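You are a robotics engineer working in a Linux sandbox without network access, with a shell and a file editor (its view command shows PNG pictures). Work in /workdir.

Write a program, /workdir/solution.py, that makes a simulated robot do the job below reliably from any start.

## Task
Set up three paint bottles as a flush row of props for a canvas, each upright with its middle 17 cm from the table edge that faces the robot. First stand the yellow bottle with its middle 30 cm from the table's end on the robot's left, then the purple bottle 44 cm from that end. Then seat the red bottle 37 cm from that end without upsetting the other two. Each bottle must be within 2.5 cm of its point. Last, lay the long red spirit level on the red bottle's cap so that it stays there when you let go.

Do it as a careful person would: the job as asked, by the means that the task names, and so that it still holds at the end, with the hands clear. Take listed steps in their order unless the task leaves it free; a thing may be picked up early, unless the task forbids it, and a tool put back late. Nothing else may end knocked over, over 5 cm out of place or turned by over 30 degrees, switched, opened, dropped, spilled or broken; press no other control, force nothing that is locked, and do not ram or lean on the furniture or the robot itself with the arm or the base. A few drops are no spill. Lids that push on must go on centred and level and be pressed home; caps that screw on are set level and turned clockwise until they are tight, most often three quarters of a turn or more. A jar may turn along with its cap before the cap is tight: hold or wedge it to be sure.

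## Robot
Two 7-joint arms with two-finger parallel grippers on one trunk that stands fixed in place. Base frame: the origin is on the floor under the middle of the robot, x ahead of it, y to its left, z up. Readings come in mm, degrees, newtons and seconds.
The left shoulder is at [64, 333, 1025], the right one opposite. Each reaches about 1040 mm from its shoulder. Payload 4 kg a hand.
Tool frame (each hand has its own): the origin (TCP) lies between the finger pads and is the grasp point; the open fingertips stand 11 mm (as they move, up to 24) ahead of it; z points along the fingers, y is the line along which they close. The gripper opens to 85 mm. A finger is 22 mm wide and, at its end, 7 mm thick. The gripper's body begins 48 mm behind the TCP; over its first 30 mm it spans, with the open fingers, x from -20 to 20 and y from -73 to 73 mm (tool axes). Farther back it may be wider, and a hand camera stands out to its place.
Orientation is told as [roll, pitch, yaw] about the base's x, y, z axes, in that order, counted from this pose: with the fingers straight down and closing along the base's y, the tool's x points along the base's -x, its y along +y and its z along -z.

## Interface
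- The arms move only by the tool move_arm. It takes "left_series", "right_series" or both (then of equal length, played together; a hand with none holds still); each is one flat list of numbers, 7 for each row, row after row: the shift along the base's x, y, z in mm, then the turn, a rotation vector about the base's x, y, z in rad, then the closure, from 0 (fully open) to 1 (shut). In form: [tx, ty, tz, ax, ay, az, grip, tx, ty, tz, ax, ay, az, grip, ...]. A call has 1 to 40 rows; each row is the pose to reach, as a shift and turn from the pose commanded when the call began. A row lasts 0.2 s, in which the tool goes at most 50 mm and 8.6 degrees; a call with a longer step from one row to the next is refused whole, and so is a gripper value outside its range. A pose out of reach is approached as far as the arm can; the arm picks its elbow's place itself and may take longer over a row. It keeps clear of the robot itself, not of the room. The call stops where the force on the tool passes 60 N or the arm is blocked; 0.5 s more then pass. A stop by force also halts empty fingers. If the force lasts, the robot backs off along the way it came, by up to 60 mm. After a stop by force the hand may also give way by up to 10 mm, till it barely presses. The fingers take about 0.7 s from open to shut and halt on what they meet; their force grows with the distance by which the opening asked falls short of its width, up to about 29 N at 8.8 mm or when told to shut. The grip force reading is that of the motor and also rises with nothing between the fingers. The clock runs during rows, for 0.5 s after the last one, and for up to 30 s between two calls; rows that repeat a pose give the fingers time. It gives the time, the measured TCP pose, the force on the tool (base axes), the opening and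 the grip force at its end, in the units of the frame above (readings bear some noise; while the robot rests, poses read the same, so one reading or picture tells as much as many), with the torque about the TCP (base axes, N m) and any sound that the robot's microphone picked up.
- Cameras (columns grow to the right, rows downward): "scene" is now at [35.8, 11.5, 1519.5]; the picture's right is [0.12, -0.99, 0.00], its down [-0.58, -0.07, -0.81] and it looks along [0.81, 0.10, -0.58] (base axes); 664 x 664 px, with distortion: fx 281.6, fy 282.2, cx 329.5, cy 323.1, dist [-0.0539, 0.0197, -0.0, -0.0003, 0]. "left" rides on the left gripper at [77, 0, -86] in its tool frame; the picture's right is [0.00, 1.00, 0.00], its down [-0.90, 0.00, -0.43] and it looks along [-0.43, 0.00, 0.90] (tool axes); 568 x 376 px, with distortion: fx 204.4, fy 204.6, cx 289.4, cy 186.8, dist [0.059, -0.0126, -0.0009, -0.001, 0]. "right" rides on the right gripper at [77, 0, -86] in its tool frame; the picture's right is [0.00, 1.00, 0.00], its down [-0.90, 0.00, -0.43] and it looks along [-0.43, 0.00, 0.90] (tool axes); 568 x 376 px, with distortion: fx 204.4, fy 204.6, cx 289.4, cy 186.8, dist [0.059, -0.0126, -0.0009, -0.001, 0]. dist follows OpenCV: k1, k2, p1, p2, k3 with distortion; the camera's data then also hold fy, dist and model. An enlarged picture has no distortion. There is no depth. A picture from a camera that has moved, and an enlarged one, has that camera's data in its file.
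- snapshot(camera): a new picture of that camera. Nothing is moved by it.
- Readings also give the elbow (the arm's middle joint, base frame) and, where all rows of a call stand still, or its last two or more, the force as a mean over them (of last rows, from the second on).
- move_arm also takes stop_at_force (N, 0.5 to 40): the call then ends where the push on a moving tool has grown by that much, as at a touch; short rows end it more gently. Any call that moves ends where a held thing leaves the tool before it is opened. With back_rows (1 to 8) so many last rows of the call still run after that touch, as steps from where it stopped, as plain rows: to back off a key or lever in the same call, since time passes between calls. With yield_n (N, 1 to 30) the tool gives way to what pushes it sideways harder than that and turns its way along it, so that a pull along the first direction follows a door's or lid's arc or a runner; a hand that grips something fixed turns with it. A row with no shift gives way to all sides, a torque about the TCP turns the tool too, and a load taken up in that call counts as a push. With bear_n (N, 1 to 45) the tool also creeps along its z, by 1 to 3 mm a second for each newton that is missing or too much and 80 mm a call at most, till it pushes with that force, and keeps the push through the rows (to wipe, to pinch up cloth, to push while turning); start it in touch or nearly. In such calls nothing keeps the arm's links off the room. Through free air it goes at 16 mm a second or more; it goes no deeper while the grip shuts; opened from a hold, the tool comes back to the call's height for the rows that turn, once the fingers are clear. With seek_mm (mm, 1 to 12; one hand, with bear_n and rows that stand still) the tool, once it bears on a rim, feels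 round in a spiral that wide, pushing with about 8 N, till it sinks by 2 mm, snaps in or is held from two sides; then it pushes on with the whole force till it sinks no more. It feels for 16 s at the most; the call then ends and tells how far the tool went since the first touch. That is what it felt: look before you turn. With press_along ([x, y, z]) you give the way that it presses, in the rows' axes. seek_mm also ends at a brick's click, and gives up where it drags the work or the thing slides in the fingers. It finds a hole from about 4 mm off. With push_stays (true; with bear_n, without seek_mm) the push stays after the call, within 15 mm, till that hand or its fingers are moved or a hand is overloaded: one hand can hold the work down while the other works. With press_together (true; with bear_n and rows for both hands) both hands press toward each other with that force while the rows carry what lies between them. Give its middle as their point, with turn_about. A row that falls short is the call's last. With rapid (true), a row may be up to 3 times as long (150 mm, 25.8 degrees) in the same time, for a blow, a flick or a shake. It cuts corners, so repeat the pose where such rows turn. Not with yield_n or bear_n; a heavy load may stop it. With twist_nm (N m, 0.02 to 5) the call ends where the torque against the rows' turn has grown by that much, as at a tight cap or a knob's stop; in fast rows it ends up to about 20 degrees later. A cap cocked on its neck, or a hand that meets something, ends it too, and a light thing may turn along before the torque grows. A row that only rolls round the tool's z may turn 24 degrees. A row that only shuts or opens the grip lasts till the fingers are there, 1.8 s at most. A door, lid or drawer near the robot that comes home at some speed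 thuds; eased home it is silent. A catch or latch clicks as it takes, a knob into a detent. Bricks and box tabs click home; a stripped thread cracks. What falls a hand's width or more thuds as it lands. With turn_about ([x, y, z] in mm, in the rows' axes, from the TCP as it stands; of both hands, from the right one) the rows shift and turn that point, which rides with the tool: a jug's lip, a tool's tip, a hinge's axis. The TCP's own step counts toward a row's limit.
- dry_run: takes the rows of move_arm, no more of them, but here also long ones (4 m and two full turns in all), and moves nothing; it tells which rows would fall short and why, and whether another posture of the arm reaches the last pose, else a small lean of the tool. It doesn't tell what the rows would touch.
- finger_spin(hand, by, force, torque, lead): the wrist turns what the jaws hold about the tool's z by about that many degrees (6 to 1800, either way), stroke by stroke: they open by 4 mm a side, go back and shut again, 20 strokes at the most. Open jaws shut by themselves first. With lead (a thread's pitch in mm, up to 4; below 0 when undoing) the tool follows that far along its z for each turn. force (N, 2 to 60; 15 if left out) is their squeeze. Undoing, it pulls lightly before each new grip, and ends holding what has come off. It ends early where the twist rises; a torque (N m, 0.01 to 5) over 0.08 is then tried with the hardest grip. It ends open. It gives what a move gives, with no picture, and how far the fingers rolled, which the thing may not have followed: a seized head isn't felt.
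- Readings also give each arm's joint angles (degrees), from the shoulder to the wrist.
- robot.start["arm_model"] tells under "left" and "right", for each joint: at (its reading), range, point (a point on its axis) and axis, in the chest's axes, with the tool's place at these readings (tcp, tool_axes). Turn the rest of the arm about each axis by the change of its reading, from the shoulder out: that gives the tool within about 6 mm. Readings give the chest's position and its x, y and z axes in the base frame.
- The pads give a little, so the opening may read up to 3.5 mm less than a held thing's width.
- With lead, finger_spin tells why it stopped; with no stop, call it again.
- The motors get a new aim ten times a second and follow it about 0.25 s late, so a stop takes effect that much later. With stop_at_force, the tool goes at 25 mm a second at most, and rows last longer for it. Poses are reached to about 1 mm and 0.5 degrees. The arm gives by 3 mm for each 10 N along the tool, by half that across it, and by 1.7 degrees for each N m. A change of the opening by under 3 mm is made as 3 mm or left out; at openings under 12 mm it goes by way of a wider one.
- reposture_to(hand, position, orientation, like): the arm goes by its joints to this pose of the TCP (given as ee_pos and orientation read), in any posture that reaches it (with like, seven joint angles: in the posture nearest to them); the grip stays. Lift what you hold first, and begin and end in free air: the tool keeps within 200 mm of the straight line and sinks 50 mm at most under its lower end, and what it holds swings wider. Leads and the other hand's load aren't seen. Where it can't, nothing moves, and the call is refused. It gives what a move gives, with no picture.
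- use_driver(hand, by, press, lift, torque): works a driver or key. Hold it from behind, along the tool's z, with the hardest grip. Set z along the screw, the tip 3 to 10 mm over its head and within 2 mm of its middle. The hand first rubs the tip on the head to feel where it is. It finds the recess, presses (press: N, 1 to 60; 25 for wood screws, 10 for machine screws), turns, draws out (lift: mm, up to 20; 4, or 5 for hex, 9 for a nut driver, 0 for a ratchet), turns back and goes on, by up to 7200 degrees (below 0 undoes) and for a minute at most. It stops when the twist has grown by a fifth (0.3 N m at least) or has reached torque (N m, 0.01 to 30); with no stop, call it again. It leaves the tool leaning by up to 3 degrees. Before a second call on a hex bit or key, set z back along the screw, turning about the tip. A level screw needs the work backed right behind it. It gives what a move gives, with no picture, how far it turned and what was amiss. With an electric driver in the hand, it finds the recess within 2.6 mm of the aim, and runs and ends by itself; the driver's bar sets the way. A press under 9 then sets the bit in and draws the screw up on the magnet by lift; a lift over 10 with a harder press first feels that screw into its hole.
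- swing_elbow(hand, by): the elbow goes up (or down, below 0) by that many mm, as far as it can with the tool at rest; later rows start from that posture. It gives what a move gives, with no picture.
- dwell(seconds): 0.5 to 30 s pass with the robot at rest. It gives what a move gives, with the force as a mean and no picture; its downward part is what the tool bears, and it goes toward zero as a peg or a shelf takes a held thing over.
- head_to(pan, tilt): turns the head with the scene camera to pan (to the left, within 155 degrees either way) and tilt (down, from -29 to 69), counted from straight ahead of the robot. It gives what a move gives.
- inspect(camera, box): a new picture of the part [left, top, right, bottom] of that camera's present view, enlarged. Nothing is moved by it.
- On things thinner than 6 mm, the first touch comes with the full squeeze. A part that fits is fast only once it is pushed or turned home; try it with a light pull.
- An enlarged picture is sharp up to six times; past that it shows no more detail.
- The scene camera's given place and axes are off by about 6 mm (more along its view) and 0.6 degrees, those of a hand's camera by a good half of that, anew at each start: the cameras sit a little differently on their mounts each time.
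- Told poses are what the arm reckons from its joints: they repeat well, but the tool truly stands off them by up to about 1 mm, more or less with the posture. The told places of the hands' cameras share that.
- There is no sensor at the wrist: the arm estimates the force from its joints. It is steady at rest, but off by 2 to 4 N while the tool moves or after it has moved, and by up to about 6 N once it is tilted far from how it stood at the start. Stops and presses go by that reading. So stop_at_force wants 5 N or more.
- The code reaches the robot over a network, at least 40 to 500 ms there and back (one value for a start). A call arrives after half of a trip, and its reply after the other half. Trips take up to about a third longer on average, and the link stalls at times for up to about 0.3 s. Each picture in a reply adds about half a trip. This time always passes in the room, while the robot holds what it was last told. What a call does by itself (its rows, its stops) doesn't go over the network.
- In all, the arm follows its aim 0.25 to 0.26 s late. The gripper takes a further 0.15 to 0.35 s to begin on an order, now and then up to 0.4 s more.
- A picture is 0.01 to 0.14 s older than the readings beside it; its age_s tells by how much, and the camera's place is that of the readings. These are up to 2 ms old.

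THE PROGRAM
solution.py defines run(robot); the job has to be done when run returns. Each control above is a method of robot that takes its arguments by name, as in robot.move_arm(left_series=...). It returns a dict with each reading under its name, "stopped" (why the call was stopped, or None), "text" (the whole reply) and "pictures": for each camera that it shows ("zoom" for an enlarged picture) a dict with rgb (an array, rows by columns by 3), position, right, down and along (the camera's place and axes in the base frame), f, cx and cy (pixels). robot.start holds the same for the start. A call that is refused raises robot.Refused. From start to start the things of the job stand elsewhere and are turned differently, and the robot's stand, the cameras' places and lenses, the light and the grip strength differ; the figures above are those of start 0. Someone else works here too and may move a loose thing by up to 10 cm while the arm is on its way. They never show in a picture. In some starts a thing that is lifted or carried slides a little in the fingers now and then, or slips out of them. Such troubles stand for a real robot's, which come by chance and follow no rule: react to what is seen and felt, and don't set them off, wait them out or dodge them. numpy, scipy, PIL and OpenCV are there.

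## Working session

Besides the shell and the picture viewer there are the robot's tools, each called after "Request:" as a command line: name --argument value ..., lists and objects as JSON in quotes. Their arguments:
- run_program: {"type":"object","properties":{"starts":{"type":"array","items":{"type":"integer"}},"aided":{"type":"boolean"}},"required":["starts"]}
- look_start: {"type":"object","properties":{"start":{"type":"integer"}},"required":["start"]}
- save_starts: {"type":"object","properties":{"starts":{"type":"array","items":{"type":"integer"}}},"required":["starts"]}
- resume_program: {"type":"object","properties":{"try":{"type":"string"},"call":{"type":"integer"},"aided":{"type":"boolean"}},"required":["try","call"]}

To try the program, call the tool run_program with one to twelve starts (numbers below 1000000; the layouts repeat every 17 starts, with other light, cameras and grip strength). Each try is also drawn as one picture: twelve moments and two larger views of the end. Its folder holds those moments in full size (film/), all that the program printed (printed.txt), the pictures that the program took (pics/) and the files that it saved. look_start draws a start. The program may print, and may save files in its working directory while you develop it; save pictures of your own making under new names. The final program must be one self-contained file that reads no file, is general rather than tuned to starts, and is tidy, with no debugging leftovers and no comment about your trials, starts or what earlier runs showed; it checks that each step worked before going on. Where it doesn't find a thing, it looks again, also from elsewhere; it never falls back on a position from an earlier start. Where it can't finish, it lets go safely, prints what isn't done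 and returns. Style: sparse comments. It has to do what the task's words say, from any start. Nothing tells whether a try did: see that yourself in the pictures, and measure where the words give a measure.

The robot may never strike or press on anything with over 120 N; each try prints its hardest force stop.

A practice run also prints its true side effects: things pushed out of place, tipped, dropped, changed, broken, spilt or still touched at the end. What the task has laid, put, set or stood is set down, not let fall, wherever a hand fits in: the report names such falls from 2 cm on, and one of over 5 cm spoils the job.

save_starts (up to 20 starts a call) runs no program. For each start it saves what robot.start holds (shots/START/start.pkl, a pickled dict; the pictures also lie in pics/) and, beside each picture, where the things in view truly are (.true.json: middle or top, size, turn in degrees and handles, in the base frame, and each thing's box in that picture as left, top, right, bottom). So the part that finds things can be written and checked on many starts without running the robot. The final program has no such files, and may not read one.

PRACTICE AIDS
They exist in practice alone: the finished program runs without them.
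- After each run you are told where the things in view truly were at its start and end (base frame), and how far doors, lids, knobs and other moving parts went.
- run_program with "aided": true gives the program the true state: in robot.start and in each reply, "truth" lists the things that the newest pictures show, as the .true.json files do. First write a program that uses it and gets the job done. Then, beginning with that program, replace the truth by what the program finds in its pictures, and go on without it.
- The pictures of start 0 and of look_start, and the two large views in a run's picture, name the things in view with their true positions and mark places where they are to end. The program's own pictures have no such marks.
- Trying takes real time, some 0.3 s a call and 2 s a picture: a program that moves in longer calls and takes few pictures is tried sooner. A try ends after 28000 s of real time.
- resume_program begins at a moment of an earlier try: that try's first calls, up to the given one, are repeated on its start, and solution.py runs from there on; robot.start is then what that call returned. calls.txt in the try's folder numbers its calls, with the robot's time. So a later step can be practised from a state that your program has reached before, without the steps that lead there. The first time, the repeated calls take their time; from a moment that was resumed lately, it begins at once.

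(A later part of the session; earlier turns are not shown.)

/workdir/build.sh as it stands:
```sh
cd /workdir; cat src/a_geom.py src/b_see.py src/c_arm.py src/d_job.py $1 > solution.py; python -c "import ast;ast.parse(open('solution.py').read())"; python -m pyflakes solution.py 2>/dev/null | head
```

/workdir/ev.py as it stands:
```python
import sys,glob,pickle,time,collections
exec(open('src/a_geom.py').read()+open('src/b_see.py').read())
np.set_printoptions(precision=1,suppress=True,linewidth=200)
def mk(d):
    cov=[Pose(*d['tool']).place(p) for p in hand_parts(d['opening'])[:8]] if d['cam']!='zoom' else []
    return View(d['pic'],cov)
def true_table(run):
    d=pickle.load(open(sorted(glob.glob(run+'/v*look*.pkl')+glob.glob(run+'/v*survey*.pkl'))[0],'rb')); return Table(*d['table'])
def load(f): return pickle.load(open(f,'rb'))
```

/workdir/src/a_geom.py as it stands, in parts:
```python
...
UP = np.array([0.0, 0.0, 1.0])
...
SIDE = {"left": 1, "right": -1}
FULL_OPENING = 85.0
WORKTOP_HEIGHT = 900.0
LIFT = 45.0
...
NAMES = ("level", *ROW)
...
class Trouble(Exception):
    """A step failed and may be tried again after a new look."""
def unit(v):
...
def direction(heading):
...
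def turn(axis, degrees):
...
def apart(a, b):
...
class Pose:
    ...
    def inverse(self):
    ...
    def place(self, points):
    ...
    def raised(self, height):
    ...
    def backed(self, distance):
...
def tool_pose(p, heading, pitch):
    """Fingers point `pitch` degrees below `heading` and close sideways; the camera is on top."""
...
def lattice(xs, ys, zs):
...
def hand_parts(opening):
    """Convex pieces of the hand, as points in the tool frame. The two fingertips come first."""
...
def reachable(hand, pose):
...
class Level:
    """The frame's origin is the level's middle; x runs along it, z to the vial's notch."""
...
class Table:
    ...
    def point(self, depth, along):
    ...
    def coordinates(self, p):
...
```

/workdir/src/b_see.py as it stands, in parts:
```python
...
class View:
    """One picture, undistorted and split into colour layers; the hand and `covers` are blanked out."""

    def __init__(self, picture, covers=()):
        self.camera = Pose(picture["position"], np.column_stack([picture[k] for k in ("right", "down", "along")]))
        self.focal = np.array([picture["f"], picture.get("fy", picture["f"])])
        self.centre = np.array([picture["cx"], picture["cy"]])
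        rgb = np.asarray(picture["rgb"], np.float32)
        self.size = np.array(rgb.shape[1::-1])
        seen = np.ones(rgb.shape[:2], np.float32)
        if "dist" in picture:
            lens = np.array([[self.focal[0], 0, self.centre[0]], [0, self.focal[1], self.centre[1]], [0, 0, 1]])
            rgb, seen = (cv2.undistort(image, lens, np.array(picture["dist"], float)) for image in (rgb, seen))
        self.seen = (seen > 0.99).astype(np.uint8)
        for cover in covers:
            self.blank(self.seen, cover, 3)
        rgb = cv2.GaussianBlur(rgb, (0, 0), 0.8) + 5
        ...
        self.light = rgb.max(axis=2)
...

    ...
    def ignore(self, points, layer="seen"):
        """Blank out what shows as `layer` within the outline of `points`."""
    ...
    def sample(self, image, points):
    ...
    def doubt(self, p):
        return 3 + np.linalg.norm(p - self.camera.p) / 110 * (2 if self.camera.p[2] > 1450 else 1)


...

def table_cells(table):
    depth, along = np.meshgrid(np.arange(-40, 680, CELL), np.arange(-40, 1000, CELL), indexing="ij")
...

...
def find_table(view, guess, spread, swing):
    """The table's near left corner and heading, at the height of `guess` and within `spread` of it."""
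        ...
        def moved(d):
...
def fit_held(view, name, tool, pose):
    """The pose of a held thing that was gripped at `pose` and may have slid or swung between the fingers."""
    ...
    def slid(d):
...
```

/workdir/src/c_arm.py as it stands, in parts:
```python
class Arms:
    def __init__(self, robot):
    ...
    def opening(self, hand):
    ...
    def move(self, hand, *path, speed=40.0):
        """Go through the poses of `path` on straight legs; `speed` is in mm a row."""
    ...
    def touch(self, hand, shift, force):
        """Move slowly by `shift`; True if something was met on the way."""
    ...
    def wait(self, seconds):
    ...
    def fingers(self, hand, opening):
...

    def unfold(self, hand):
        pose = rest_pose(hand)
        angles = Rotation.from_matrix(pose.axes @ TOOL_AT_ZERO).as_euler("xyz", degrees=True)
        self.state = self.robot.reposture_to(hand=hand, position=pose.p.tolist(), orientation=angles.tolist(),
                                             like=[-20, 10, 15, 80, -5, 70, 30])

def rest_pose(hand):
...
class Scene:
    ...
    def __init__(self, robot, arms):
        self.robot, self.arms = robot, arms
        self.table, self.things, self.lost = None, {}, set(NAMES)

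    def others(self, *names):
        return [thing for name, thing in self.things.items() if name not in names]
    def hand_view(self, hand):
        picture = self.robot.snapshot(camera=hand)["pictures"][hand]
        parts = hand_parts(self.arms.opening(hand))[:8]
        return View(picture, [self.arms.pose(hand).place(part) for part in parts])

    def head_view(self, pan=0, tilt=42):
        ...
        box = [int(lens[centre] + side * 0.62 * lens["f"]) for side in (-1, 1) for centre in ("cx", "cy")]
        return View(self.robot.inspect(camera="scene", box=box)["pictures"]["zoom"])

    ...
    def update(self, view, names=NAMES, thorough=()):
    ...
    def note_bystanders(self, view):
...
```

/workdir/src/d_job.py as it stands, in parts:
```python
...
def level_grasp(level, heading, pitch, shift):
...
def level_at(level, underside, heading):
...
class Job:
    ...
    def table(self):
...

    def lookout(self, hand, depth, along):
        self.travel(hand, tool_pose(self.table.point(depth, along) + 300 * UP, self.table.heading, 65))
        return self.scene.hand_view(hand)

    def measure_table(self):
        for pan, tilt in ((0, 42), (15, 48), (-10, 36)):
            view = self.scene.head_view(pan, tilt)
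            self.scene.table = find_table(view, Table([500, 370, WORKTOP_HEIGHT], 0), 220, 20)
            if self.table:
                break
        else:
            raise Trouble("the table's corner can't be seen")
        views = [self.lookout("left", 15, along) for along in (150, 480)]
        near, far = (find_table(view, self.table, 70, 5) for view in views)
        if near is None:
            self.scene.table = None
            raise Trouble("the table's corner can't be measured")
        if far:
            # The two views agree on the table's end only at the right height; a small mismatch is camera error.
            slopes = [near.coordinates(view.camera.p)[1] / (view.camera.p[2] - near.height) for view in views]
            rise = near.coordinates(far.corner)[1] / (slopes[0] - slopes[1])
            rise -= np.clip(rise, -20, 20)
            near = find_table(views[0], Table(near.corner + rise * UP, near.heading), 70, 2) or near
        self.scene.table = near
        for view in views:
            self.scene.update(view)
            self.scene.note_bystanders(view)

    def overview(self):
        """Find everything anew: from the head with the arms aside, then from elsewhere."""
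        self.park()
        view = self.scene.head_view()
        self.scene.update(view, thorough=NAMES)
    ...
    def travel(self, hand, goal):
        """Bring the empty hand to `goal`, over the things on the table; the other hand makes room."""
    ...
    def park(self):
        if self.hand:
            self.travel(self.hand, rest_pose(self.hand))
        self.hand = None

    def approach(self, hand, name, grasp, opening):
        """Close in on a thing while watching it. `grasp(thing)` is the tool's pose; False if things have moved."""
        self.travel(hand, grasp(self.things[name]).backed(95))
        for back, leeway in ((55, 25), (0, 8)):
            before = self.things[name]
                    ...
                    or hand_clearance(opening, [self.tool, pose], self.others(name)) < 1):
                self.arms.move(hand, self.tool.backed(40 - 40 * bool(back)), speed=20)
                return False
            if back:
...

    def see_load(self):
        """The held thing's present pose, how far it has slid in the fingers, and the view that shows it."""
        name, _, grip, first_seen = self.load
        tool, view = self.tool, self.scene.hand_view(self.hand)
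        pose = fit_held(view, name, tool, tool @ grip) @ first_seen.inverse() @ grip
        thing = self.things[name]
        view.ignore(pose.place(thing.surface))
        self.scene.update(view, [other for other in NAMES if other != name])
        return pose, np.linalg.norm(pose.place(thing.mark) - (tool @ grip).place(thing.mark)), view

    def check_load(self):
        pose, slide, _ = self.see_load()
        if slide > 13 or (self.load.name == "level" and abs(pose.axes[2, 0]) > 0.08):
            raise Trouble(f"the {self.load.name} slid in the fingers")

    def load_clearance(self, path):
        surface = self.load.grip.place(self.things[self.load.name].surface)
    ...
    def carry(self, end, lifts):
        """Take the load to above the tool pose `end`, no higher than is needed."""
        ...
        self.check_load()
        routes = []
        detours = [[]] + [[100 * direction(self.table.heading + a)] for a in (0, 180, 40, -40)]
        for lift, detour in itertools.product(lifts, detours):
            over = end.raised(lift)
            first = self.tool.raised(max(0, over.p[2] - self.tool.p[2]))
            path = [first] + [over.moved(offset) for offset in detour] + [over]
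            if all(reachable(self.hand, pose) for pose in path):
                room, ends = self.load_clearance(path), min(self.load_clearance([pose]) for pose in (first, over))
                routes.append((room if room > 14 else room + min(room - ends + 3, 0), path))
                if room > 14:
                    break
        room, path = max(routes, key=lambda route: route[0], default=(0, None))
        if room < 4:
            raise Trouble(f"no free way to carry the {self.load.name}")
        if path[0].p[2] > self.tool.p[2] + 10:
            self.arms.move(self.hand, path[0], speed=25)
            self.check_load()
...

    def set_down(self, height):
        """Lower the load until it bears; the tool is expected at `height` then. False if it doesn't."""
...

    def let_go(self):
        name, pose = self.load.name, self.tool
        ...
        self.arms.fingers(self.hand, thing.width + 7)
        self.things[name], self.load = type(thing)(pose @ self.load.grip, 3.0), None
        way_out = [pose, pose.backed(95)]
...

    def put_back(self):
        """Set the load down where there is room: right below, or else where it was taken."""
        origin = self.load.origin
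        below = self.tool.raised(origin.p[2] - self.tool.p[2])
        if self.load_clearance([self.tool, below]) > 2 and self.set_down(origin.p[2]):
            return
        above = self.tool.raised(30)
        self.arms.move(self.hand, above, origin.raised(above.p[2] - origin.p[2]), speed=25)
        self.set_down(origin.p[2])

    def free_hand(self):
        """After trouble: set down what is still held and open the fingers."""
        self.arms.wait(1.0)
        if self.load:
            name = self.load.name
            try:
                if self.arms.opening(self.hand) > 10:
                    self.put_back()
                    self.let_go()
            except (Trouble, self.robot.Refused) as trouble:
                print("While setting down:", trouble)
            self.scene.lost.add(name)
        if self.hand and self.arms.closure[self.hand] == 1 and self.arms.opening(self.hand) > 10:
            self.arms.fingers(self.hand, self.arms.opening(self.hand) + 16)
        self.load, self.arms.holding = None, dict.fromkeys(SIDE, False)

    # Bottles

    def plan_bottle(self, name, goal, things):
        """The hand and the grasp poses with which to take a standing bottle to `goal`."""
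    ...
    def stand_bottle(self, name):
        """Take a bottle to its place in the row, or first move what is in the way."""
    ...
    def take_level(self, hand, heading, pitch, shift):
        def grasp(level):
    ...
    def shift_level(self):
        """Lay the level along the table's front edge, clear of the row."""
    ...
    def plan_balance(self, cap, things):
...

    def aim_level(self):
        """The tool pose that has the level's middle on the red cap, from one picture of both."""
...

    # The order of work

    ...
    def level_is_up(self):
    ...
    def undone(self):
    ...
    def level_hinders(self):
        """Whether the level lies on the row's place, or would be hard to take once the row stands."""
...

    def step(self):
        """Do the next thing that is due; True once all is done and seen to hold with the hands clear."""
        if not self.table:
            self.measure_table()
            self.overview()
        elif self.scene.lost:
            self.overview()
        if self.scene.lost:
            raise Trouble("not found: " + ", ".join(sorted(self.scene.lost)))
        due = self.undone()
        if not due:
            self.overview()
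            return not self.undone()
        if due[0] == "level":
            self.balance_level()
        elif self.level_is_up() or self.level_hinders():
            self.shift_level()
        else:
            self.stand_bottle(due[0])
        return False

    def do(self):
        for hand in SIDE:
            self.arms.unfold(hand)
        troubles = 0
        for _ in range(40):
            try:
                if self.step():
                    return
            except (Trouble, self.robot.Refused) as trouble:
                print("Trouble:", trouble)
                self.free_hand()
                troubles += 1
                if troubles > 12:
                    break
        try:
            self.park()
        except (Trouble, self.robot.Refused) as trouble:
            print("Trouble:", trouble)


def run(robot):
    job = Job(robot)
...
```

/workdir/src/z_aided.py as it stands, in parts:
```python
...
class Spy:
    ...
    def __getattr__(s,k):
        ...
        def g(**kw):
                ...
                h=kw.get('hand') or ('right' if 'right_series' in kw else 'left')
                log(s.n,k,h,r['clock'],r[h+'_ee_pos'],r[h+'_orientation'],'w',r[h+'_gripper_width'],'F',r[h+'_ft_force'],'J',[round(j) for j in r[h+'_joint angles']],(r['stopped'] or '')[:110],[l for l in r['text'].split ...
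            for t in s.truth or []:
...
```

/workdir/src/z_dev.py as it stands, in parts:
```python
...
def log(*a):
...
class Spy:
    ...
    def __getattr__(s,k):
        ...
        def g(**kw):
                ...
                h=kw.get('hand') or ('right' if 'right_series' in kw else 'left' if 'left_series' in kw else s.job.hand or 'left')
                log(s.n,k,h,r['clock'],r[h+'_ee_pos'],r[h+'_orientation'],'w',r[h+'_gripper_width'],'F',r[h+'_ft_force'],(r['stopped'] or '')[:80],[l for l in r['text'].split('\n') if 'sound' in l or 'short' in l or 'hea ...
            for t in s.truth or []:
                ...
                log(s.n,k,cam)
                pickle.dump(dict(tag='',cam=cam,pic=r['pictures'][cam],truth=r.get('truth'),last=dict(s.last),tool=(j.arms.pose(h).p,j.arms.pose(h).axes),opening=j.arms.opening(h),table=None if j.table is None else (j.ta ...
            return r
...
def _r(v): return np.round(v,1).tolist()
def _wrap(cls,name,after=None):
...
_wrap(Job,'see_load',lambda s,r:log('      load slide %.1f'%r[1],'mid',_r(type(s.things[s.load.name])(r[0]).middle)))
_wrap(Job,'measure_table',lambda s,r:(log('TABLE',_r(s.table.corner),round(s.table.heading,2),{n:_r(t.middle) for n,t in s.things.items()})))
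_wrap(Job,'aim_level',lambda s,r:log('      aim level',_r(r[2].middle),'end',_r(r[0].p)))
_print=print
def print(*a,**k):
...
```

View /workdir/v/a.jpg

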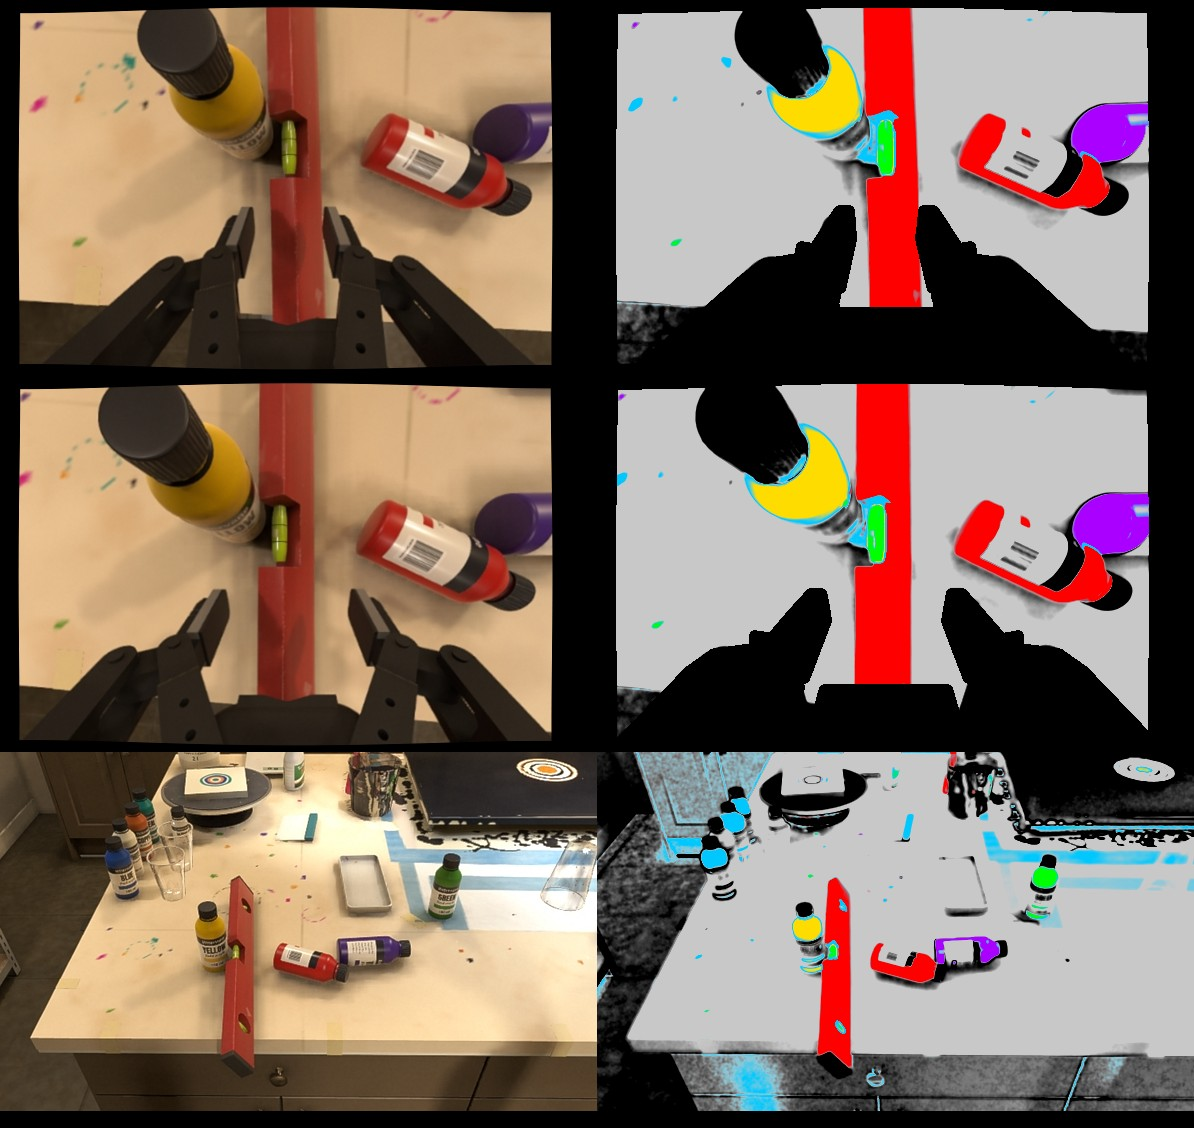

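```bash
cd /workdir && python - <<'EOF'
s=open('src/b_see.py').read()
s=s.replace('''        return 3 + np.linalg.norm(p - self.camera.p) / 110 * (2 if self.camera.p[2] > 1450 else 1)
''','''        return 2 + self.wobble * np.linalg.norm(p - self.camera.p)
''')
s=s.replace('''    def __init__(self, picture, covers=()):
''','''    def __init__(self, picture, wobble, covers=()):
        self.wobble = wobble
''')
s=s.replace('''def table_cells(table):''','''def camera_offset(view, tool, opening):
    """How far a hand's camera sits off its told place (tool axes), from the edges of the open fingertips."""
    half, tip = opening / 2, 8.0
    edges = [(lattice([11], half + np.linspace(1.5, 5.5, 6), [tip]), unit(np.array([1, 0, 1]))),
             (lattice(np.linspace(-8, 8, 6), [half], [tip]), np.array([0, -1, 0])),
             (lattice([-11], [half], tip - np.linspace(4, 26, 6)), np.array([0, -1, 0]))]
    inside, outside = (tool.place(np.vstack([(points + step * normal) * [1, side, 1]
                                             for points, normal in edges for side in (1, -1)])) for step in (-0.8, 0.8))
    light, best = np.log(np.clip(view.light, 0.15, 0.8)), np.zeros(3)
    for steps in (np.linspace(-14, 14, 29), np.linspace(-1, 1, 11)):
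        offsets = best + lattice(steps, steps, steps)
        shifts = (offsets @ tool.axes.T)[:, None]
        contrast = view.sample(light, outside - shifts) - view.sample(light, inside - shifts)
        scores = np.sqrt(np.maximum(contrast.reshape(len(offsets), 6, -1).mean(axis=2), 0)).mean(axis=1)
        best = offsets[scores.argmax()]
    return best if scores.max() > 0.62 else None


def table_cells(table):''')
open('src/b_see.py','w').write(s)

s=open('src/c_arm.py').read()
s=s.replace('''        self.table, self.things, self.lost = None, {}, set(NAMES)
''','''        self.table, self.things, self.lost = None, {}, set(NAMES)
        self.camera_offsets = {hand: [] for hand in SIDE}
''')
s=s.replace('''        parts = hand_parts(self.arms.opening(hand))[:8]
        return View(picture, [self.arms.pose(hand).place(part) for part in parts])
''','''        tool, opening, offsets = self.arms.pose(hand), self.arms.opening(hand), self.camera_offsets[hand]
        if opening > FULL_OPENING - 2 and len(offsets) < 5:
            offset = camera_offset(View(picture, 0), tool, opening)
            offsets += [] if offset is None else [offset]
        if offsets:
            picture = dict(picture, position=picture["position"] + tool.axes @ np.median(offsets, axis=0))
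        return View(picture, 0.01, [tool.place(part) for part in hand_parts(opening)[:8]])
''')
s=s.replace('''box=box)["pictures"]["zoom"])''','''box=box)["pictures"]["zoom"], 0.025)''')
s=s.replace('''like=[-20, 10, 15, 80, -5, 70, 30])''','''like=[-35 * SIDE[hand], 10, 0, 80, 0, 70, 0])''')
s=s.replace('''    def unfold(self, hand):
''','''    def wound_up(self, hand):
        return abs(self.state[hand + "_joint angles"][2]) > 45

    def unfold(self, hand):
        """Go to the rest pose in a posture that is far from the joints' limits."""
''')
open('src/c_arm.py','w').write(s)

s=open('src/d_job.py').read()
def cut(a,b,new):
    global s
    i=s.index(a); j=s.index(b,i); s=s[:i]+new+s[j:]
cut('    def lookout(','    def overview(','''    def lookout(self, hand, depth, along):
        height, pitch = (300, 65) if depth < 100 else (260, 50)
        self.travel(hand, tool_pose(self.table.point(depth, along) + height * UP, self.table.heading, pitch))
        return self.scene.hand_view(hand)

    def survey(self):
        """Find the table roughly from the head, measure it with the left hand's camera and note what is on it."""
        self.park()
        for pan, tilt in ((0, 42), (15, 48), (-10, 36)):
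            wide = self.scene.head_view(pan, tilt)
            self.scene.table = find_table(wide, Table([500, 370, WORKTOP_HEIGHT], 0), 220, 20)
            if self.table:
                break
        else:
            raise Trouble("the table's corner can't be seen")
        views = [self.lookout("left", depth, along) for depth, along in ((170, 240), (15, 480), (15, 150))]
        far, near = (find_table(view, self.table, 70, 5) for view in views[1:])
        if far and near:
            # Two views agree on the table's end only at the right height; a small mismatch is camera error.
            slopes = [near.coordinates(view.camera.p)[1] / (view.camera.p[2] - near.height) for view in views[1:]]
            rise = near.coordinates(far.corner)[1] / (slopes[1] - slopes[0])
            rise -= np.clip(rise, -15, 15)
            near = find_table(views[2], Table(near.corner + rise * UP, near.heading), 70, 2)
        if near is None:
            self.scene.table = None
            raise Trouble("the table's corner can't be measured")
        self.scene.table = near
        for view in [wide] + views:
            self.scene.update(view)
            self.scene.note_bystanders(view)

''')
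s=s.replace('''            self.travel(self.hand, rest_pose(self.hand))
        self.hand = None
''','''            self.travel(self.hand, rest_pose(self.hand))
            self.arms.unfold(self.hand)
        self.hand = None
''')
s=s.replace('''        self.travel(hand, grasp(self.things[name]).backed(95))
        for back''','''        if self.arms.wound_up(hand) and apart(self.arms.pose(hand).p, self.things[name].middle) > 200:
            self.park()
        self.travel(hand, grasp(self.things[name]).backed(95))
        for back''')
s=s.replace('''                self.arms.move(hand, self.tool.backed(40 - 40 * bool(back)), speed=20)
''','''                if not back:
                    self.arms.move(hand, self.tool.backed(40), speed=20)
''')
cut('    def see_load(','    def load_clearance(','''    def see_load(self):
        """The held thing's present pose and how far it has slid in the fingers."""
        name, _, grip, first_seen = self.load
        tool, view, thing = self.tool, self.scene.hand_view(self.hand), self.things[name]
        pose = fit_held(view, name, tool, tool @ grip) @ first_seen.inverse() @ grip
        view.ignore(pose.place(thing.surface))
        self.scene.update(view, [other for other in NAMES if other != name])
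        return pose, np.linalg.norm(pose.place(thing.mark) - (tool @ grip).place(thing.mark))

    def check_load(self):
        pose, slide = self.see_load()
        if slide > 13 or (self.load.name == "level" and abs(pose.axes[2, 0]) > 0.08):
            raise Trouble(f"the {self.load.name} slid in the fingers")

''')
cut('        routes = []\n        detours','        if path[0].p[2] >','''        routes = []
        detours = [[]] + [[100 * direction(self.table.heading + a)] for a in (0, 180, 40, -40)]
        for lift, detour in itertools.product(lifts, detours):
            over = end.raised(lift)
            first = self.tool.raised(max(0, over.p[2] - self.tool.p[2]))
            path = [first] + [over.moved(offset) for offset in detour] + [over]
            if all(reachable(self.hand, pose) for pose in path):
                room, ends = self.load_clearance(path), min(self.load_clearance([pose]) for pose in (first, over))
                if room > min(ends - 2, 6):
                    routes.append((room, path))
                if room > 14:
                    break
        if not routes:
            raise Trouble(f"no free way to carry the {self.load.name}")
        path = max(routes, key=lambda route: route[0])[1]
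''')
cut('    def set_down(','    def let_go(','''    def lower(self, height):
        """Lower the load until it bears; returns how far above `height` the tool is then, None if it doesn't."""
        for attempt, force in enumerate((6.0, 7.0, 8.0, 9.0)):
            before = self.tool.p[2]
            if not self.arms.touch(self.hand, (height - 14 - before) * UP, force):
                return None
            early = self.tool.p[2] - height
            if early < 4 or (attempt and before - self.tool.p[2] < 2):
                return early
        return None

    def set_down(self, height):
        """True if the load comes to rest with the tool at `height`, or as much higher as it has slid."""
        early = self.lower(height)
        return early is not None and (early < 14 or early < self.see_load()[1] + 12)

''')
s=s.replace('''type(thing)(pose @ self.load.grip, 3.0), None''','''type(thing)(pose @ self.load.grip, 10.0), None''')
cut('    def put_back(','    # Bottles','''    def put_back(self):
        """Set the load down where there is room: right below, or else where it was taken."""
        name, origin = self.load[:2]
        below = self.tool.raised(origin.p[2] - self.tool.p[2])
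        if self.load_clearance([self.tool, below]) < 2 or not self.set_down(origin.p[2]):
            above = self.tool.raised(20)
            try:
                self.arms.move(self.hand, above, origin.raised(above.p[2] - origin.p[2]), speed=25)
            except Trouble:
                if self.arms.opening(self.hand) < 10:
                    raise
            if self.lower(origin.p[2]) is None:
                raise Trouble(f"the {name} can't be set down")
        self.let_go()

    def free_hand(self):
        """After trouble: set down what is still held, and open the fingers only on a thing that is borne."""
        self.arms.wait(1.0)
        filled = self.hand and self.arms.closure[self.hand] == 1 and self.arms.opening(self.hand) > 10
        if self.load:
            name = self.load.name
            if filled:
                self.put_back()
            self.scene.lost.add(name)
        elif filled:
            self.arms.fingers(self.hand, self.arms.opening(self.hand) + 16)
        self.load, self.arms.holding = None, dict.fromkeys(SIDE, False)

''')
cut('    def aim_level(','    # The order of work','''    def straighten_level(self):
        """Tilt the hand till the held level lies level; returns it as it then hangs."""
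        pose, _ = self.see_load()
        swing = np.degrees(np.arcsin(pose.axes[2, 0])) * np.sign(pose.axes[:, 0] @ self.tool.axes[:, 2])
        if abs(swing) > 4:
            self.arms.move(self.hand, Pose(self.tool.p, turn(self.tool.axes[:, 1], -swing) @ self.tool.axes), speed=12)
            pose, _ = self.see_load()
        return Level(pose)

    def balance_level(self):
        red = self.things["red"]
        _, plan = self.plan_balance(red.pose.place(red.mark), self.others("level"))
        if plan is None:
            return self.shift_level()
        hand, heading, pitch, shift, put = plan
        if not self.take_level(hand, heading, pitch, shift):
            return
        self.carry(level_grasp(level_at(self.things["level"], red.pose.place(red.mark), put), put, pitch, shift), (LIFT,))
        level = self.straighten_level()
        if self.undone() != ["level"]:
            raise Trouble("a bottle has left the row")
        gap = self.things["red"].pose.place(red.mark) - level.underside
        end = self.tool.moved(gap)
        self.arms.move(hand, end.raised(-gap[2]), speed=12)
        self.put(end, level.pose.moved(gap))

''')
cut('    def step(','def run(','''    def step(self):
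        """Do the next thing that is due; True once all is done and seen to hold with the hands clear."""
        if not self.table:
            self.survey()
        if self.scene.lost:
            self.overview()
        if self.scene.lost:
            raise Trouble("not found: " + ", ".join(sorted(self.scene.lost)))
        due = self.undone()
        if not due:
            self.overview()
            return not self.undone()
        if due[0] == "level":
            self.balance_level()
        elif self.level_is_up() or self.level_hinders():
            self.shift_level()
        else:
            self.stand_bottle(due[0])
        return False

    def attempt(self, *actions):
        """Run the actions in turn; returns the last one's result, or None after trouble."""
        try:
            return [action() for action in actions][-1] or False
        except (Trouble, self.robot.Refused) as trouble:
            print("Trouble:", trouble)
            return None

    def recover(self):
        self.free_hand()
        if self.table:
            self.overview()

    def do(self):
        for hand in SIDE:
            self.attempt(lambda: self.arms.unfold(hand))
        results = [False]
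        while not results[-1] and len(results) < 45 and results.count(None) < 14:
            results.append(self.attempt(*[self.recover] * (results[-1] is None), self.step))
        if not results[-1]:
            self.attempt(self.free_hand, self.park)


''')
open('src/d_job.py','w').write(s)

s=open('src/z_dev.py').read()
s=s.replace("""_wrap(Job,'measure_table',lambda s,r:(log('TABLE',_r(s.table.corner),round(s.table.heading,2),""","""_wrap(Job,'survey',lambda s,r:(log('TABLE',_r(s.table.corner),round(s.table.heading,2),_r(s.scene.camera_offsets['left']),""")
s=s.replace("""_wrap(Job,'aim_level',lambda s,r:log('      aim level',_r(r[2].middle),'end',_r(r[0].p)))
""","")
s=s.replace("""'F',r[h+'_ft_force'],""","""'F',r[h+'_ft_force'],'J',[round(j) for j in r[h+'_joint angles']],""")
s=s.replace("""lost=set(j.scene.lost),""","""lost=set(j.scene.lost),offsets={k:list(v) for k,v in j.scene.camera_offsets.items()},""")
open('src/z_dev.py','w').write(s)

s=open('ev.py').read()
s=s.replace("    return View(d['pic'],cov)","""    p=d['pic']; o=d.get('offsets',{}).get(d['cam'])
    if o: p=dict(p,position=p['position']+d['tool'][1]@np.median(o,axis=0))
    return View(p,0.01,cov)""")
open('ev.py','w').write(s)
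EOF
cat > t4.py <<'EOF'
from ev import *
for f in sorted(glob.glob('runs/00[456]*/v*survey*')):
    d=load(f); o=camera_offset(View(d['pic'],0),Pose(*d['tool']),d['opening'])
    print(f[5:],o,end=' | ')
EOF
python t4.py; sh build.sh src/z_dev.py
```

```text
004_start0/v002_survey.pkl None | 004_start0/v003_survey.pkl [-4.4  0.4 -8.4] | 005_start1/v002_survey.pkl None | 005_start1/v003_survey.pkl None | 005_start13/v002_survey.pkl None | 005_start13/v003_survey.pkl None | 005_start15/v002_survey.pkl [-4.  -4.  -4.2] | 005_start15/v003_survey.pkl [-3.8 -3.8 -3.4] | 005_start16/v002_survey.pkl None | 005_start16/v003_survey.pkl [-14.    6.6  12. ] | 005_start2/v002_survey.pkl None | 005_start2/v003_survey.pkl [-10.8   1.4  -3.8] | 005_start4/v002_survey.pkl None | 005_start4/v003_survey.pkl [-14.2   6.2  11.8] | 005_start5/v002_survey.pkl [-1.   3.2 -1.2] | 005_start5/v003_survey.pkl None | 005_start6/v002_survey.pkl None | 005_start6/v003_survey.pkl None | 005_start7/v002_survey.pkl None | 005_start7/v003_survey.pkl None | 005_start9/v002_survey.pkl None | 005_start9/v003_survey.pkl [-14.8   9.2  11. ] | 006_start14/v002_survey.pkl None | 006_start14/v003_survey.pkl None | 006_start6/v002_survey.pkl None | 006_start6/v003_survey.pkl None | 006_start8/v002_survey.pkl None | 006_start8/v003_survey.pkl None | 
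```

Request:
run_program --starts '[0,2,6,10,11,12,13,14,16]' --aided true

```text
start 0: the program ran to its end; ended at 197 s after 101 calls; force stops 0; side effects: none; picture: runs/008_start0/film.png
truly, at the start (base frame, mm): yellow paint bottle middle [754.0, 270.0, 961.0], turned -90.0 degrees; island front edge top [655.0, -310.0, 900.0], turned -90.0 degrees; violet paint bottle middle [709.0, -87.0, 961.0], turned -67.0 degrees; red paint bottle middle [927.0, -4.0, 961.0], turned 61.0 degrees; spirit level middle [592.0, 114.0, 926.0], turned 99.0 degrees; lid middle [927.0, -4.0, 1018.0], turned 61.0 degrees; lid middle [709.0, -87.0, 1018.0], turned -67.0 degrees
truly, at the end (base frame, mm): yellow paint bottle middle [702.0, 126.0, 961.0], turned -92.0 degrees; island front edge top [655.0, -310.0, 900.0], turned -90.0 degrees; violet paint bottle middle [703.0, -24.0, 961.0], turned -74.0 degrees; red paint bottle middle [701.0, 51.0, 961.0], turned 41.0 degrees; spirit level middle [705.0, 52.0, 1052.0], turned -179.0 degrees; lid middle [701.0, 51.0, 1018.0], turned 41.0 degrees
truly, parts that move: left island drawer slides from 0 (shut) to 400 (open) mm: 0 at the start, 0 to 0 on the way, 0 at the end
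The three bottles stand and the level lies on the red cap.

start 2: the program ran to its end; ended at 228 s after 100 calls; force stops 0; side effects: none; picture: runs/008_start2/film.png
truly, at the start (base frame, mm): yellow paint bottle middle [664.0, 220.0, 961.0], turned -90.0 degrees; island front edge top [655.0, -360.0, 900.0], turned -90.0 degrees; violet paint bottle middle [623.0, -241.0, 961.0], turned -100.0 degrees; red paint bottle middle [862.0, 24.0, 961.0], turned 65.0 degrees; spirit level middle [554.0, 0.0, 926.0], turned -90.0 degrees; lid middle [862.0, 24.0, 1018.0], turned 65.0 degrees; lid middle [623.0, -241.0, 1018.0], turned -100.0 degrees
truly, at the end (base frame, mm): yellow paint bottle middle [699.0, 77.0, 961.0], turned -90.0 degrees; island front edge top [655.0, -360.0, 900.0], turned -90.0 degrees; violet paint bottle middle [701.0, -72.0, 961.0], turned -94.0 degrees; red paint bottle middle [701.0, 0.0, 961.0], turned 46.0 degrees; spirit level middle [698.0, 2.0, 1052.0], turned 0.0 degrees; lid middle [701.0, 0.0, 1018.0], turned 46.0 degrees
truly, parts that move: left island drawer slides from 0 (shut) to 400 (open) mm: 0 at the start, 0 to 0 on the way, 0 at the end
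The three bottles stand and the level lies on the red cap.

start 6: the program ran to its end; ended at 291 s after 163 calls; force stops 0; side effects: none; picture: runs/008_start6/film.png
truly, at the start (base frame, mm): yellow paint bottle middle [653.0, 270.0, 961.0], turned -90.0 degrees; island front edge top [555.0, -310.0, 900.0], turned -90.0 degrees; violet paint bottle middle [649.0, -206.0, 961.0], turned 93.0 degrees; red paint bottle middle [868.0, 28.0, 961.0], turned -8.0 degrees; spirit level middle [493.0, 251.0, 926.0], turned -78.0 degrees; lid middle [868.0, 28.0, 1018.0], turned -8.0 degrees; lid middle [649.0, -206.0, 1018.0], turned 93.0 degrees; lid middle [753.0, -270.0, 1018.0], turned -90.0 degrees
truly, at the end (base frame, mm): yellow paint bottle middle [598.0, 126.0, 961.0], turned -91.0 degrees; island front edge top [555.0, -310.0, 900.0], turned -90.0 degrees; violet paint bottle middle [600.0, -22.0, 961.0], turned 94.0 degrees; red paint bottle middle [600.0, 53.0, 961.0], turned 13.0 degrees; spirit level middle [601.0, 51.0, 1052.0], turned 0.0 degrees; lid middle [600.0, 53.0, 1018.0], turned 13.0 degrees; green rag middle [764.0, -654.0, 1007.0], its own corners [[852.0, -640.0, 911.0], [672.0, -657.0, 922.0], [689.0, -658.0, 962.0], [818.0, -683.0, 988.0]], 10% lying open; rag box flap middle [821.0, -737.0, 1112.0], turned to 0.0 degrees (shut 0.0, open 88.0); cardboard rag box middle [760.0, -737.0, 986.0], turned -90.0 degrees; used large cup middle [806.0, -530.0, 960.0], turned -90.0 degrees
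truly, parts that move: rag box flap turns from 0 (shut) to 88 (open) degrees: 0 at the start, 0 to 0 on the way, 0 at the end; left island drawer slides from 0 (shut) to 400 (open) mm: 0 at the start, 0 to 0 on the way, 0 at the end
Trouble: the arm can't reach a pose
Trouble: the arm can't reach a pose
Trouble: the arm can't reach a pose
Trouble: the arm can't reach a pose
Trouble: the arm can't reach a pose
Trouble: the arm can't reach a pose
Trouble: the arm can't reach a pose
Trouble: the arm can't reach a pose
Trouble: the arm can't reach a pose
Trouble: the arm can't reach a pose
The three bottles stand and the level lies on the red cap.

start 10: the program ran to its end; ended at 218 s after 101 calls; force stops 0; side effects: none; picture: runs/008_start10/film.png
truly, at the start (base frame, mm): yellow paint bottle middle [683.0, 220.0, 961.0], turned -90.0 degrees; violet paint bottle middle [671.0, -253.0, 961.0], turned 84.0 degrees; red paint bottle middle [893.0, -29.0, 961.0], turned -17.0 degrees; spirit level middle [522.0, -60.0, 926.0], turned 95.0 degrees; lid middle [893.0, -29.0, 1018.0], turned -17.0 degrees; lid middle [671.0, -253.0, 1018.0], turned 84.0 degrees
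truly, at the end (base frame, mm): yellow paint bottle middle [652.0, 75.0, 961.0], turned -94.0 degrees; island front edge top [605.0, -360.0, 900.0], turned -90.0 degrees; violet paint bottle middle [652.0, -73.0, 961.0], turned 90.0 degrees; red paint bottle middle [651.0, 1.0, 961.0], turned -37.0 degrees; spirit level middle [651.0, 0.0, 1052.0], turned -180.0 degrees; lid middle [651.0, 1.0, 1018.0], turned -37.0 degrees; green rag middle [814.0, -703.0, 1007.0], its own corners [[902.0, -690.0, 911.0], [723.0, -707.0, 922.0], [739.0, -708.0, 962.0], [868.0, -732.0, 988.0]], 10% lying open
truly, parts that move: left island drawer slides from 0 (shut) to 400 (open) mm: 0 at the start, 0 to 0 on the way, 0 at the end
The three bottles stand and the level lies on the red cap.

start 11: the program ran to its end; ended at 266 s after 129 calls; force stops 0; side effects: none; picture: runs/008_start11/film.png
truly, at the start (base frame, mm): yellow paint bottle middle [705.0, 170.0, 961.0], turned -90.0 degrees; violet paint bottle middle [710.0, -190.0, 961.0], turned 101.0 degrees; red paint bottle middle [890.0, -45.0, 961.0], turned -105.0 degrees; spirit level middle [557.0, -205.0, 926.0], turned -85.0 degrees; lid middle [890.0, -45.0, 1018.0], turned -105.0 degrees; lid middle [710.0, -190.0, 1018.0], turned 101.0 degrees
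truly, at the end (base frame, mm): yellow paint bottle middle [651.0, 27.0, 961.0], turned -89.0 degrees; island front edge top [605.0, -410.0, 900.0], turned -90.0 degrees; violet paint bottle middle [653.0, -121.0, 961.0], turned 85.0 degrees; red paint bottle middle [652.0, -46.0, 961.0], turned -123.0 degrees; spirit level middle [651.0, -47.0, 1052.0], turned 0.0 degrees; lid middle [652.0, -46.0, 1018.0], turned -123.0 degrees
truly, parts that move: left island drawer slides from 0 (shut) to 400 (open) mm: 0 at the start, 0 to 0 on the way, 0 at the end
Trouble: stopped in row 2 (right hand): the arm was blocked
The three bottles stand and the level lies on the red cap.

start 12: the program ran to its end; ended at 266 s after 150 calls; force stops 0; side effects: none; picture: runs/008_start12/film.png
truly, at the start (base frame, mm): yellow paint bottle middle [700.0, 151.0, 961.0], turned -90.0 degrees; violet paint bottle middle [722.0, -227.0, 961.0], turned 66.0 degrees; red paint bottle middle [870.0, -109.0, 961.0], turned 97.0 degrees; spirit level middle [612.0, -106.0, 926.0], turned -99.0 degrees; lid middle [870.0, -109.0, 1018.0], turned 97.0 degrees
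truly, at the end (base frame, mm): yellow paint bottle middle [677.0, 18.0, 961.0], turned -89.0 degrees; island front edge top [655.0, -410.0, 900.0], turned -90.0 degrees; violet paint bottle middle [676.0, -129.0, 961.0], turned 60.0 degrees; red paint bottle middle [678.0, -55.0, 961.0], turned 75.0 degrees; spirit level middle [678.0, -53.0, 1052.0], turned 180.0 degrees; lid middle [678.0, -55.0, 1018.0], turned 75.0 degrees
truly, parts that move: left island drawer slides from 0 (shut) to 400 (open) mm: 0 at the start, 0 to 0 on the way, 0 at the end
Trouble: the arm can't reach a pose
Trouble: stopped in row 4 (right hand): the held thing left the tool
The three bottles stand and the level lies on the red cap.

start 13: the program ran to its end; ended at 234 s after 126 calls; force stops 0; side effects: none; picture: runs/008_start13/film.png
truly, at the start (base frame, mm): yellow paint bottle middle [682.0, 220.0, 961.0], turned -90.0 degrees; island front edge top [605.0, -360.0, 900.0], turned -90.0 degrees; violet paint bottle middle [696.0, -139.0, 961.0], turned -164.0 degrees; red paint bottle middle [906.0, 66.0, 961.0], turned 83.0 degrees; spirit level middle [572.0, 0.0, 926.0], turned -90.0 degrees; lid middle [906.0, 66.0, 1018.0], turned 83.0 degrees; lid middle [696.0, -139.0, 1018.0], turned -164.0 degrees; lid middle [782.0, -320.0, 1018.0], turned -90.0 degrees; green paint bottle middle [782.0, -320.0, 961.0], turned -90.0 degrees
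truly, at the end (base frame, mm): yellow paint bottle middle [647.0, 76.0, 961.0], turned -94.0 degrees; island front edge top [605.0, -360.0, 900.0], turned -90.0 degrees; violet paint bottle middle [648.0, -72.0, 961.0], turned -168.0 degrees; red paint bottle middle [648.0, 1.0, 961.0], turned 58.0 degrees; spirit level middle [648.0, -1.0, 1052.0], turned 0.0 degrees; lid middle [648.0, 1.0, 1018.0], turned 58.0 degrees; green rag middle [814.0, -704.0, 1007.0], its own corners [[902.0, -690.0, 911.0], [722.0, -707.0, 922.0], [739.0, -708.0, 962.0], [868.0, -733.0, 988.0]], 10% lying open
truly, parts that move: left island drawer slides from 0 (shut) to 400 (open) mm: 0 at the start, 0 to 0 on the way, 0 at the end
The three bottles stand and the level lies on the red cap.

start 14: the program ran to its end; ended at 172 s after 96 calls; force stops 0; side effects: none; picture: runs/008_start14/film.png
truly, at the start (base frame, mm): yellow paint bottle middle [598.0, 220.0, 961.0], turned -90.0 degrees; island front edge top [605.0, -360.0, 900.0], turned -90.0 degrees; violet paint bottle middle [597.0, -166.0, 961.0], turned 42.0 degrees; red paint bottle middle [815.0, -43.0, 961.0], turned 16.0 degrees; spirit level middle [512.0, 89.0, 926.0], turned 88.0 degrees; lid middle [815.0, -43.0, 1018.0], turned 16.0 degrees; lid middle [598.0, 220.0, 1018.0], turned -90.0 degrees; lid middle [597.0, -166.0, 1018.0], turned 42.0 degrees; lid middle [763.0, 320.0, 1018.0], turned -47.0 degrees; plastic cup middle [758.0, 222.0, 947.0], turned -90.0 degrees; blue paint bottle middle [763.0, 320.0, 961.0], turned -46.0 degrees; lid middle [698.0, -320.0, 1018.0], turned -90.0 degrees
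truly, at the end (base frame, mm): yellow paint bottle middle [650.0, 76.0, 961.0], turned -89.0 degrees; island front edge top [605.0, -360.0, 900.0], turned -90.0 degrees; violet paint bottle middle [649.0, -72.0, 961.0], turned 34.0 degrees; red paint bottle middle [652.0, 1.0, 961.0], turned -15.0 degrees; spirit level middle [653.0, 2.0, 1052.0], turned 0.0 degrees; lid middle [652.0, 1.0, 1018.0], turned -15.0 degrees; lid middle [698.0, -320.0, 1018.0], turned -90.0 degrees; green rag middle [814.0, -703.0, 1007.0], its own corners [[902.0, -690.0, 911.0], [723.0, -707.0, 922.0], [739.0, -708.0, 962.0], [868.0, -732.0, 988.0]], 10% lying open
truly, parts that move: left island drawer slides from 0 (shut) to 400 (open) mm: 0 at the start, 0 to 0 on the way, 0 at the end
The three bottles stand and the level lies on the red cap.

start 16: the program ran to its end; ended at 292 s after 145 calls; force stops 0; side effects: none; picture: runs/008_start16/film.png
truly, at the start (base frame, mm): yellow paint bottle middle [708.0, 220.0, 961.0], turned -90.0 degrees; island front edge top [605.0, -360.0, 900.0], turned -90.0 degrees; violet paint bottle middle [671.0, -292.0, 961.0], turned -15.0 degrees; red paint bottle middle [911.0, -13.0, 961.0], turned -160.0 degrees; spirit level middle [598.0, 0.0, 926.0], turned -90.0 degrees; lid middle [911.0, -13.0, 1018.0], turned -160.0 degrees; lid middle [671.0, -292.0, 1018.0], turned -15.0 degrees; lid middle [808.0, -320.0, 1018.0], turned -90.0 degrees
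truly, at the end (base frame, mm): yellow paint bottle middle [649.0, 74.0, 961.0], turned -91.0 degrees; island front edge top [605.0, -360.0, 900.0], turned -90.0 degrees; violet paint bottle middle [651.0, -75.0, 961.0], turned -2.0 degrees; red paint bottle middle [653.0, 1.0, 961.0], turned -177.0 degrees; spirit level middle [651.0, -2.0, 1052.0], turned 0.0 degrees; lid middle [653.0, 1.0, 1018.0], turned -177.0 degrees; green rag middle [814.0, -704.0, 1007.0], its own corners [[902.0, -690.0, 911.0], [722.0, -707.0, 922.0], [739.0, -708.0, 962.0], [868.0, -733.0, 988.0]], 10% lying open
truly, parts that move: left island drawer slides from 0 (shut) to 400 (open) mm: 0 at the start, 0 to 0 on the way, 0 at the end
Trouble: the level slid in the fingers
The three bottles stand and the level lies on the red cap.
```

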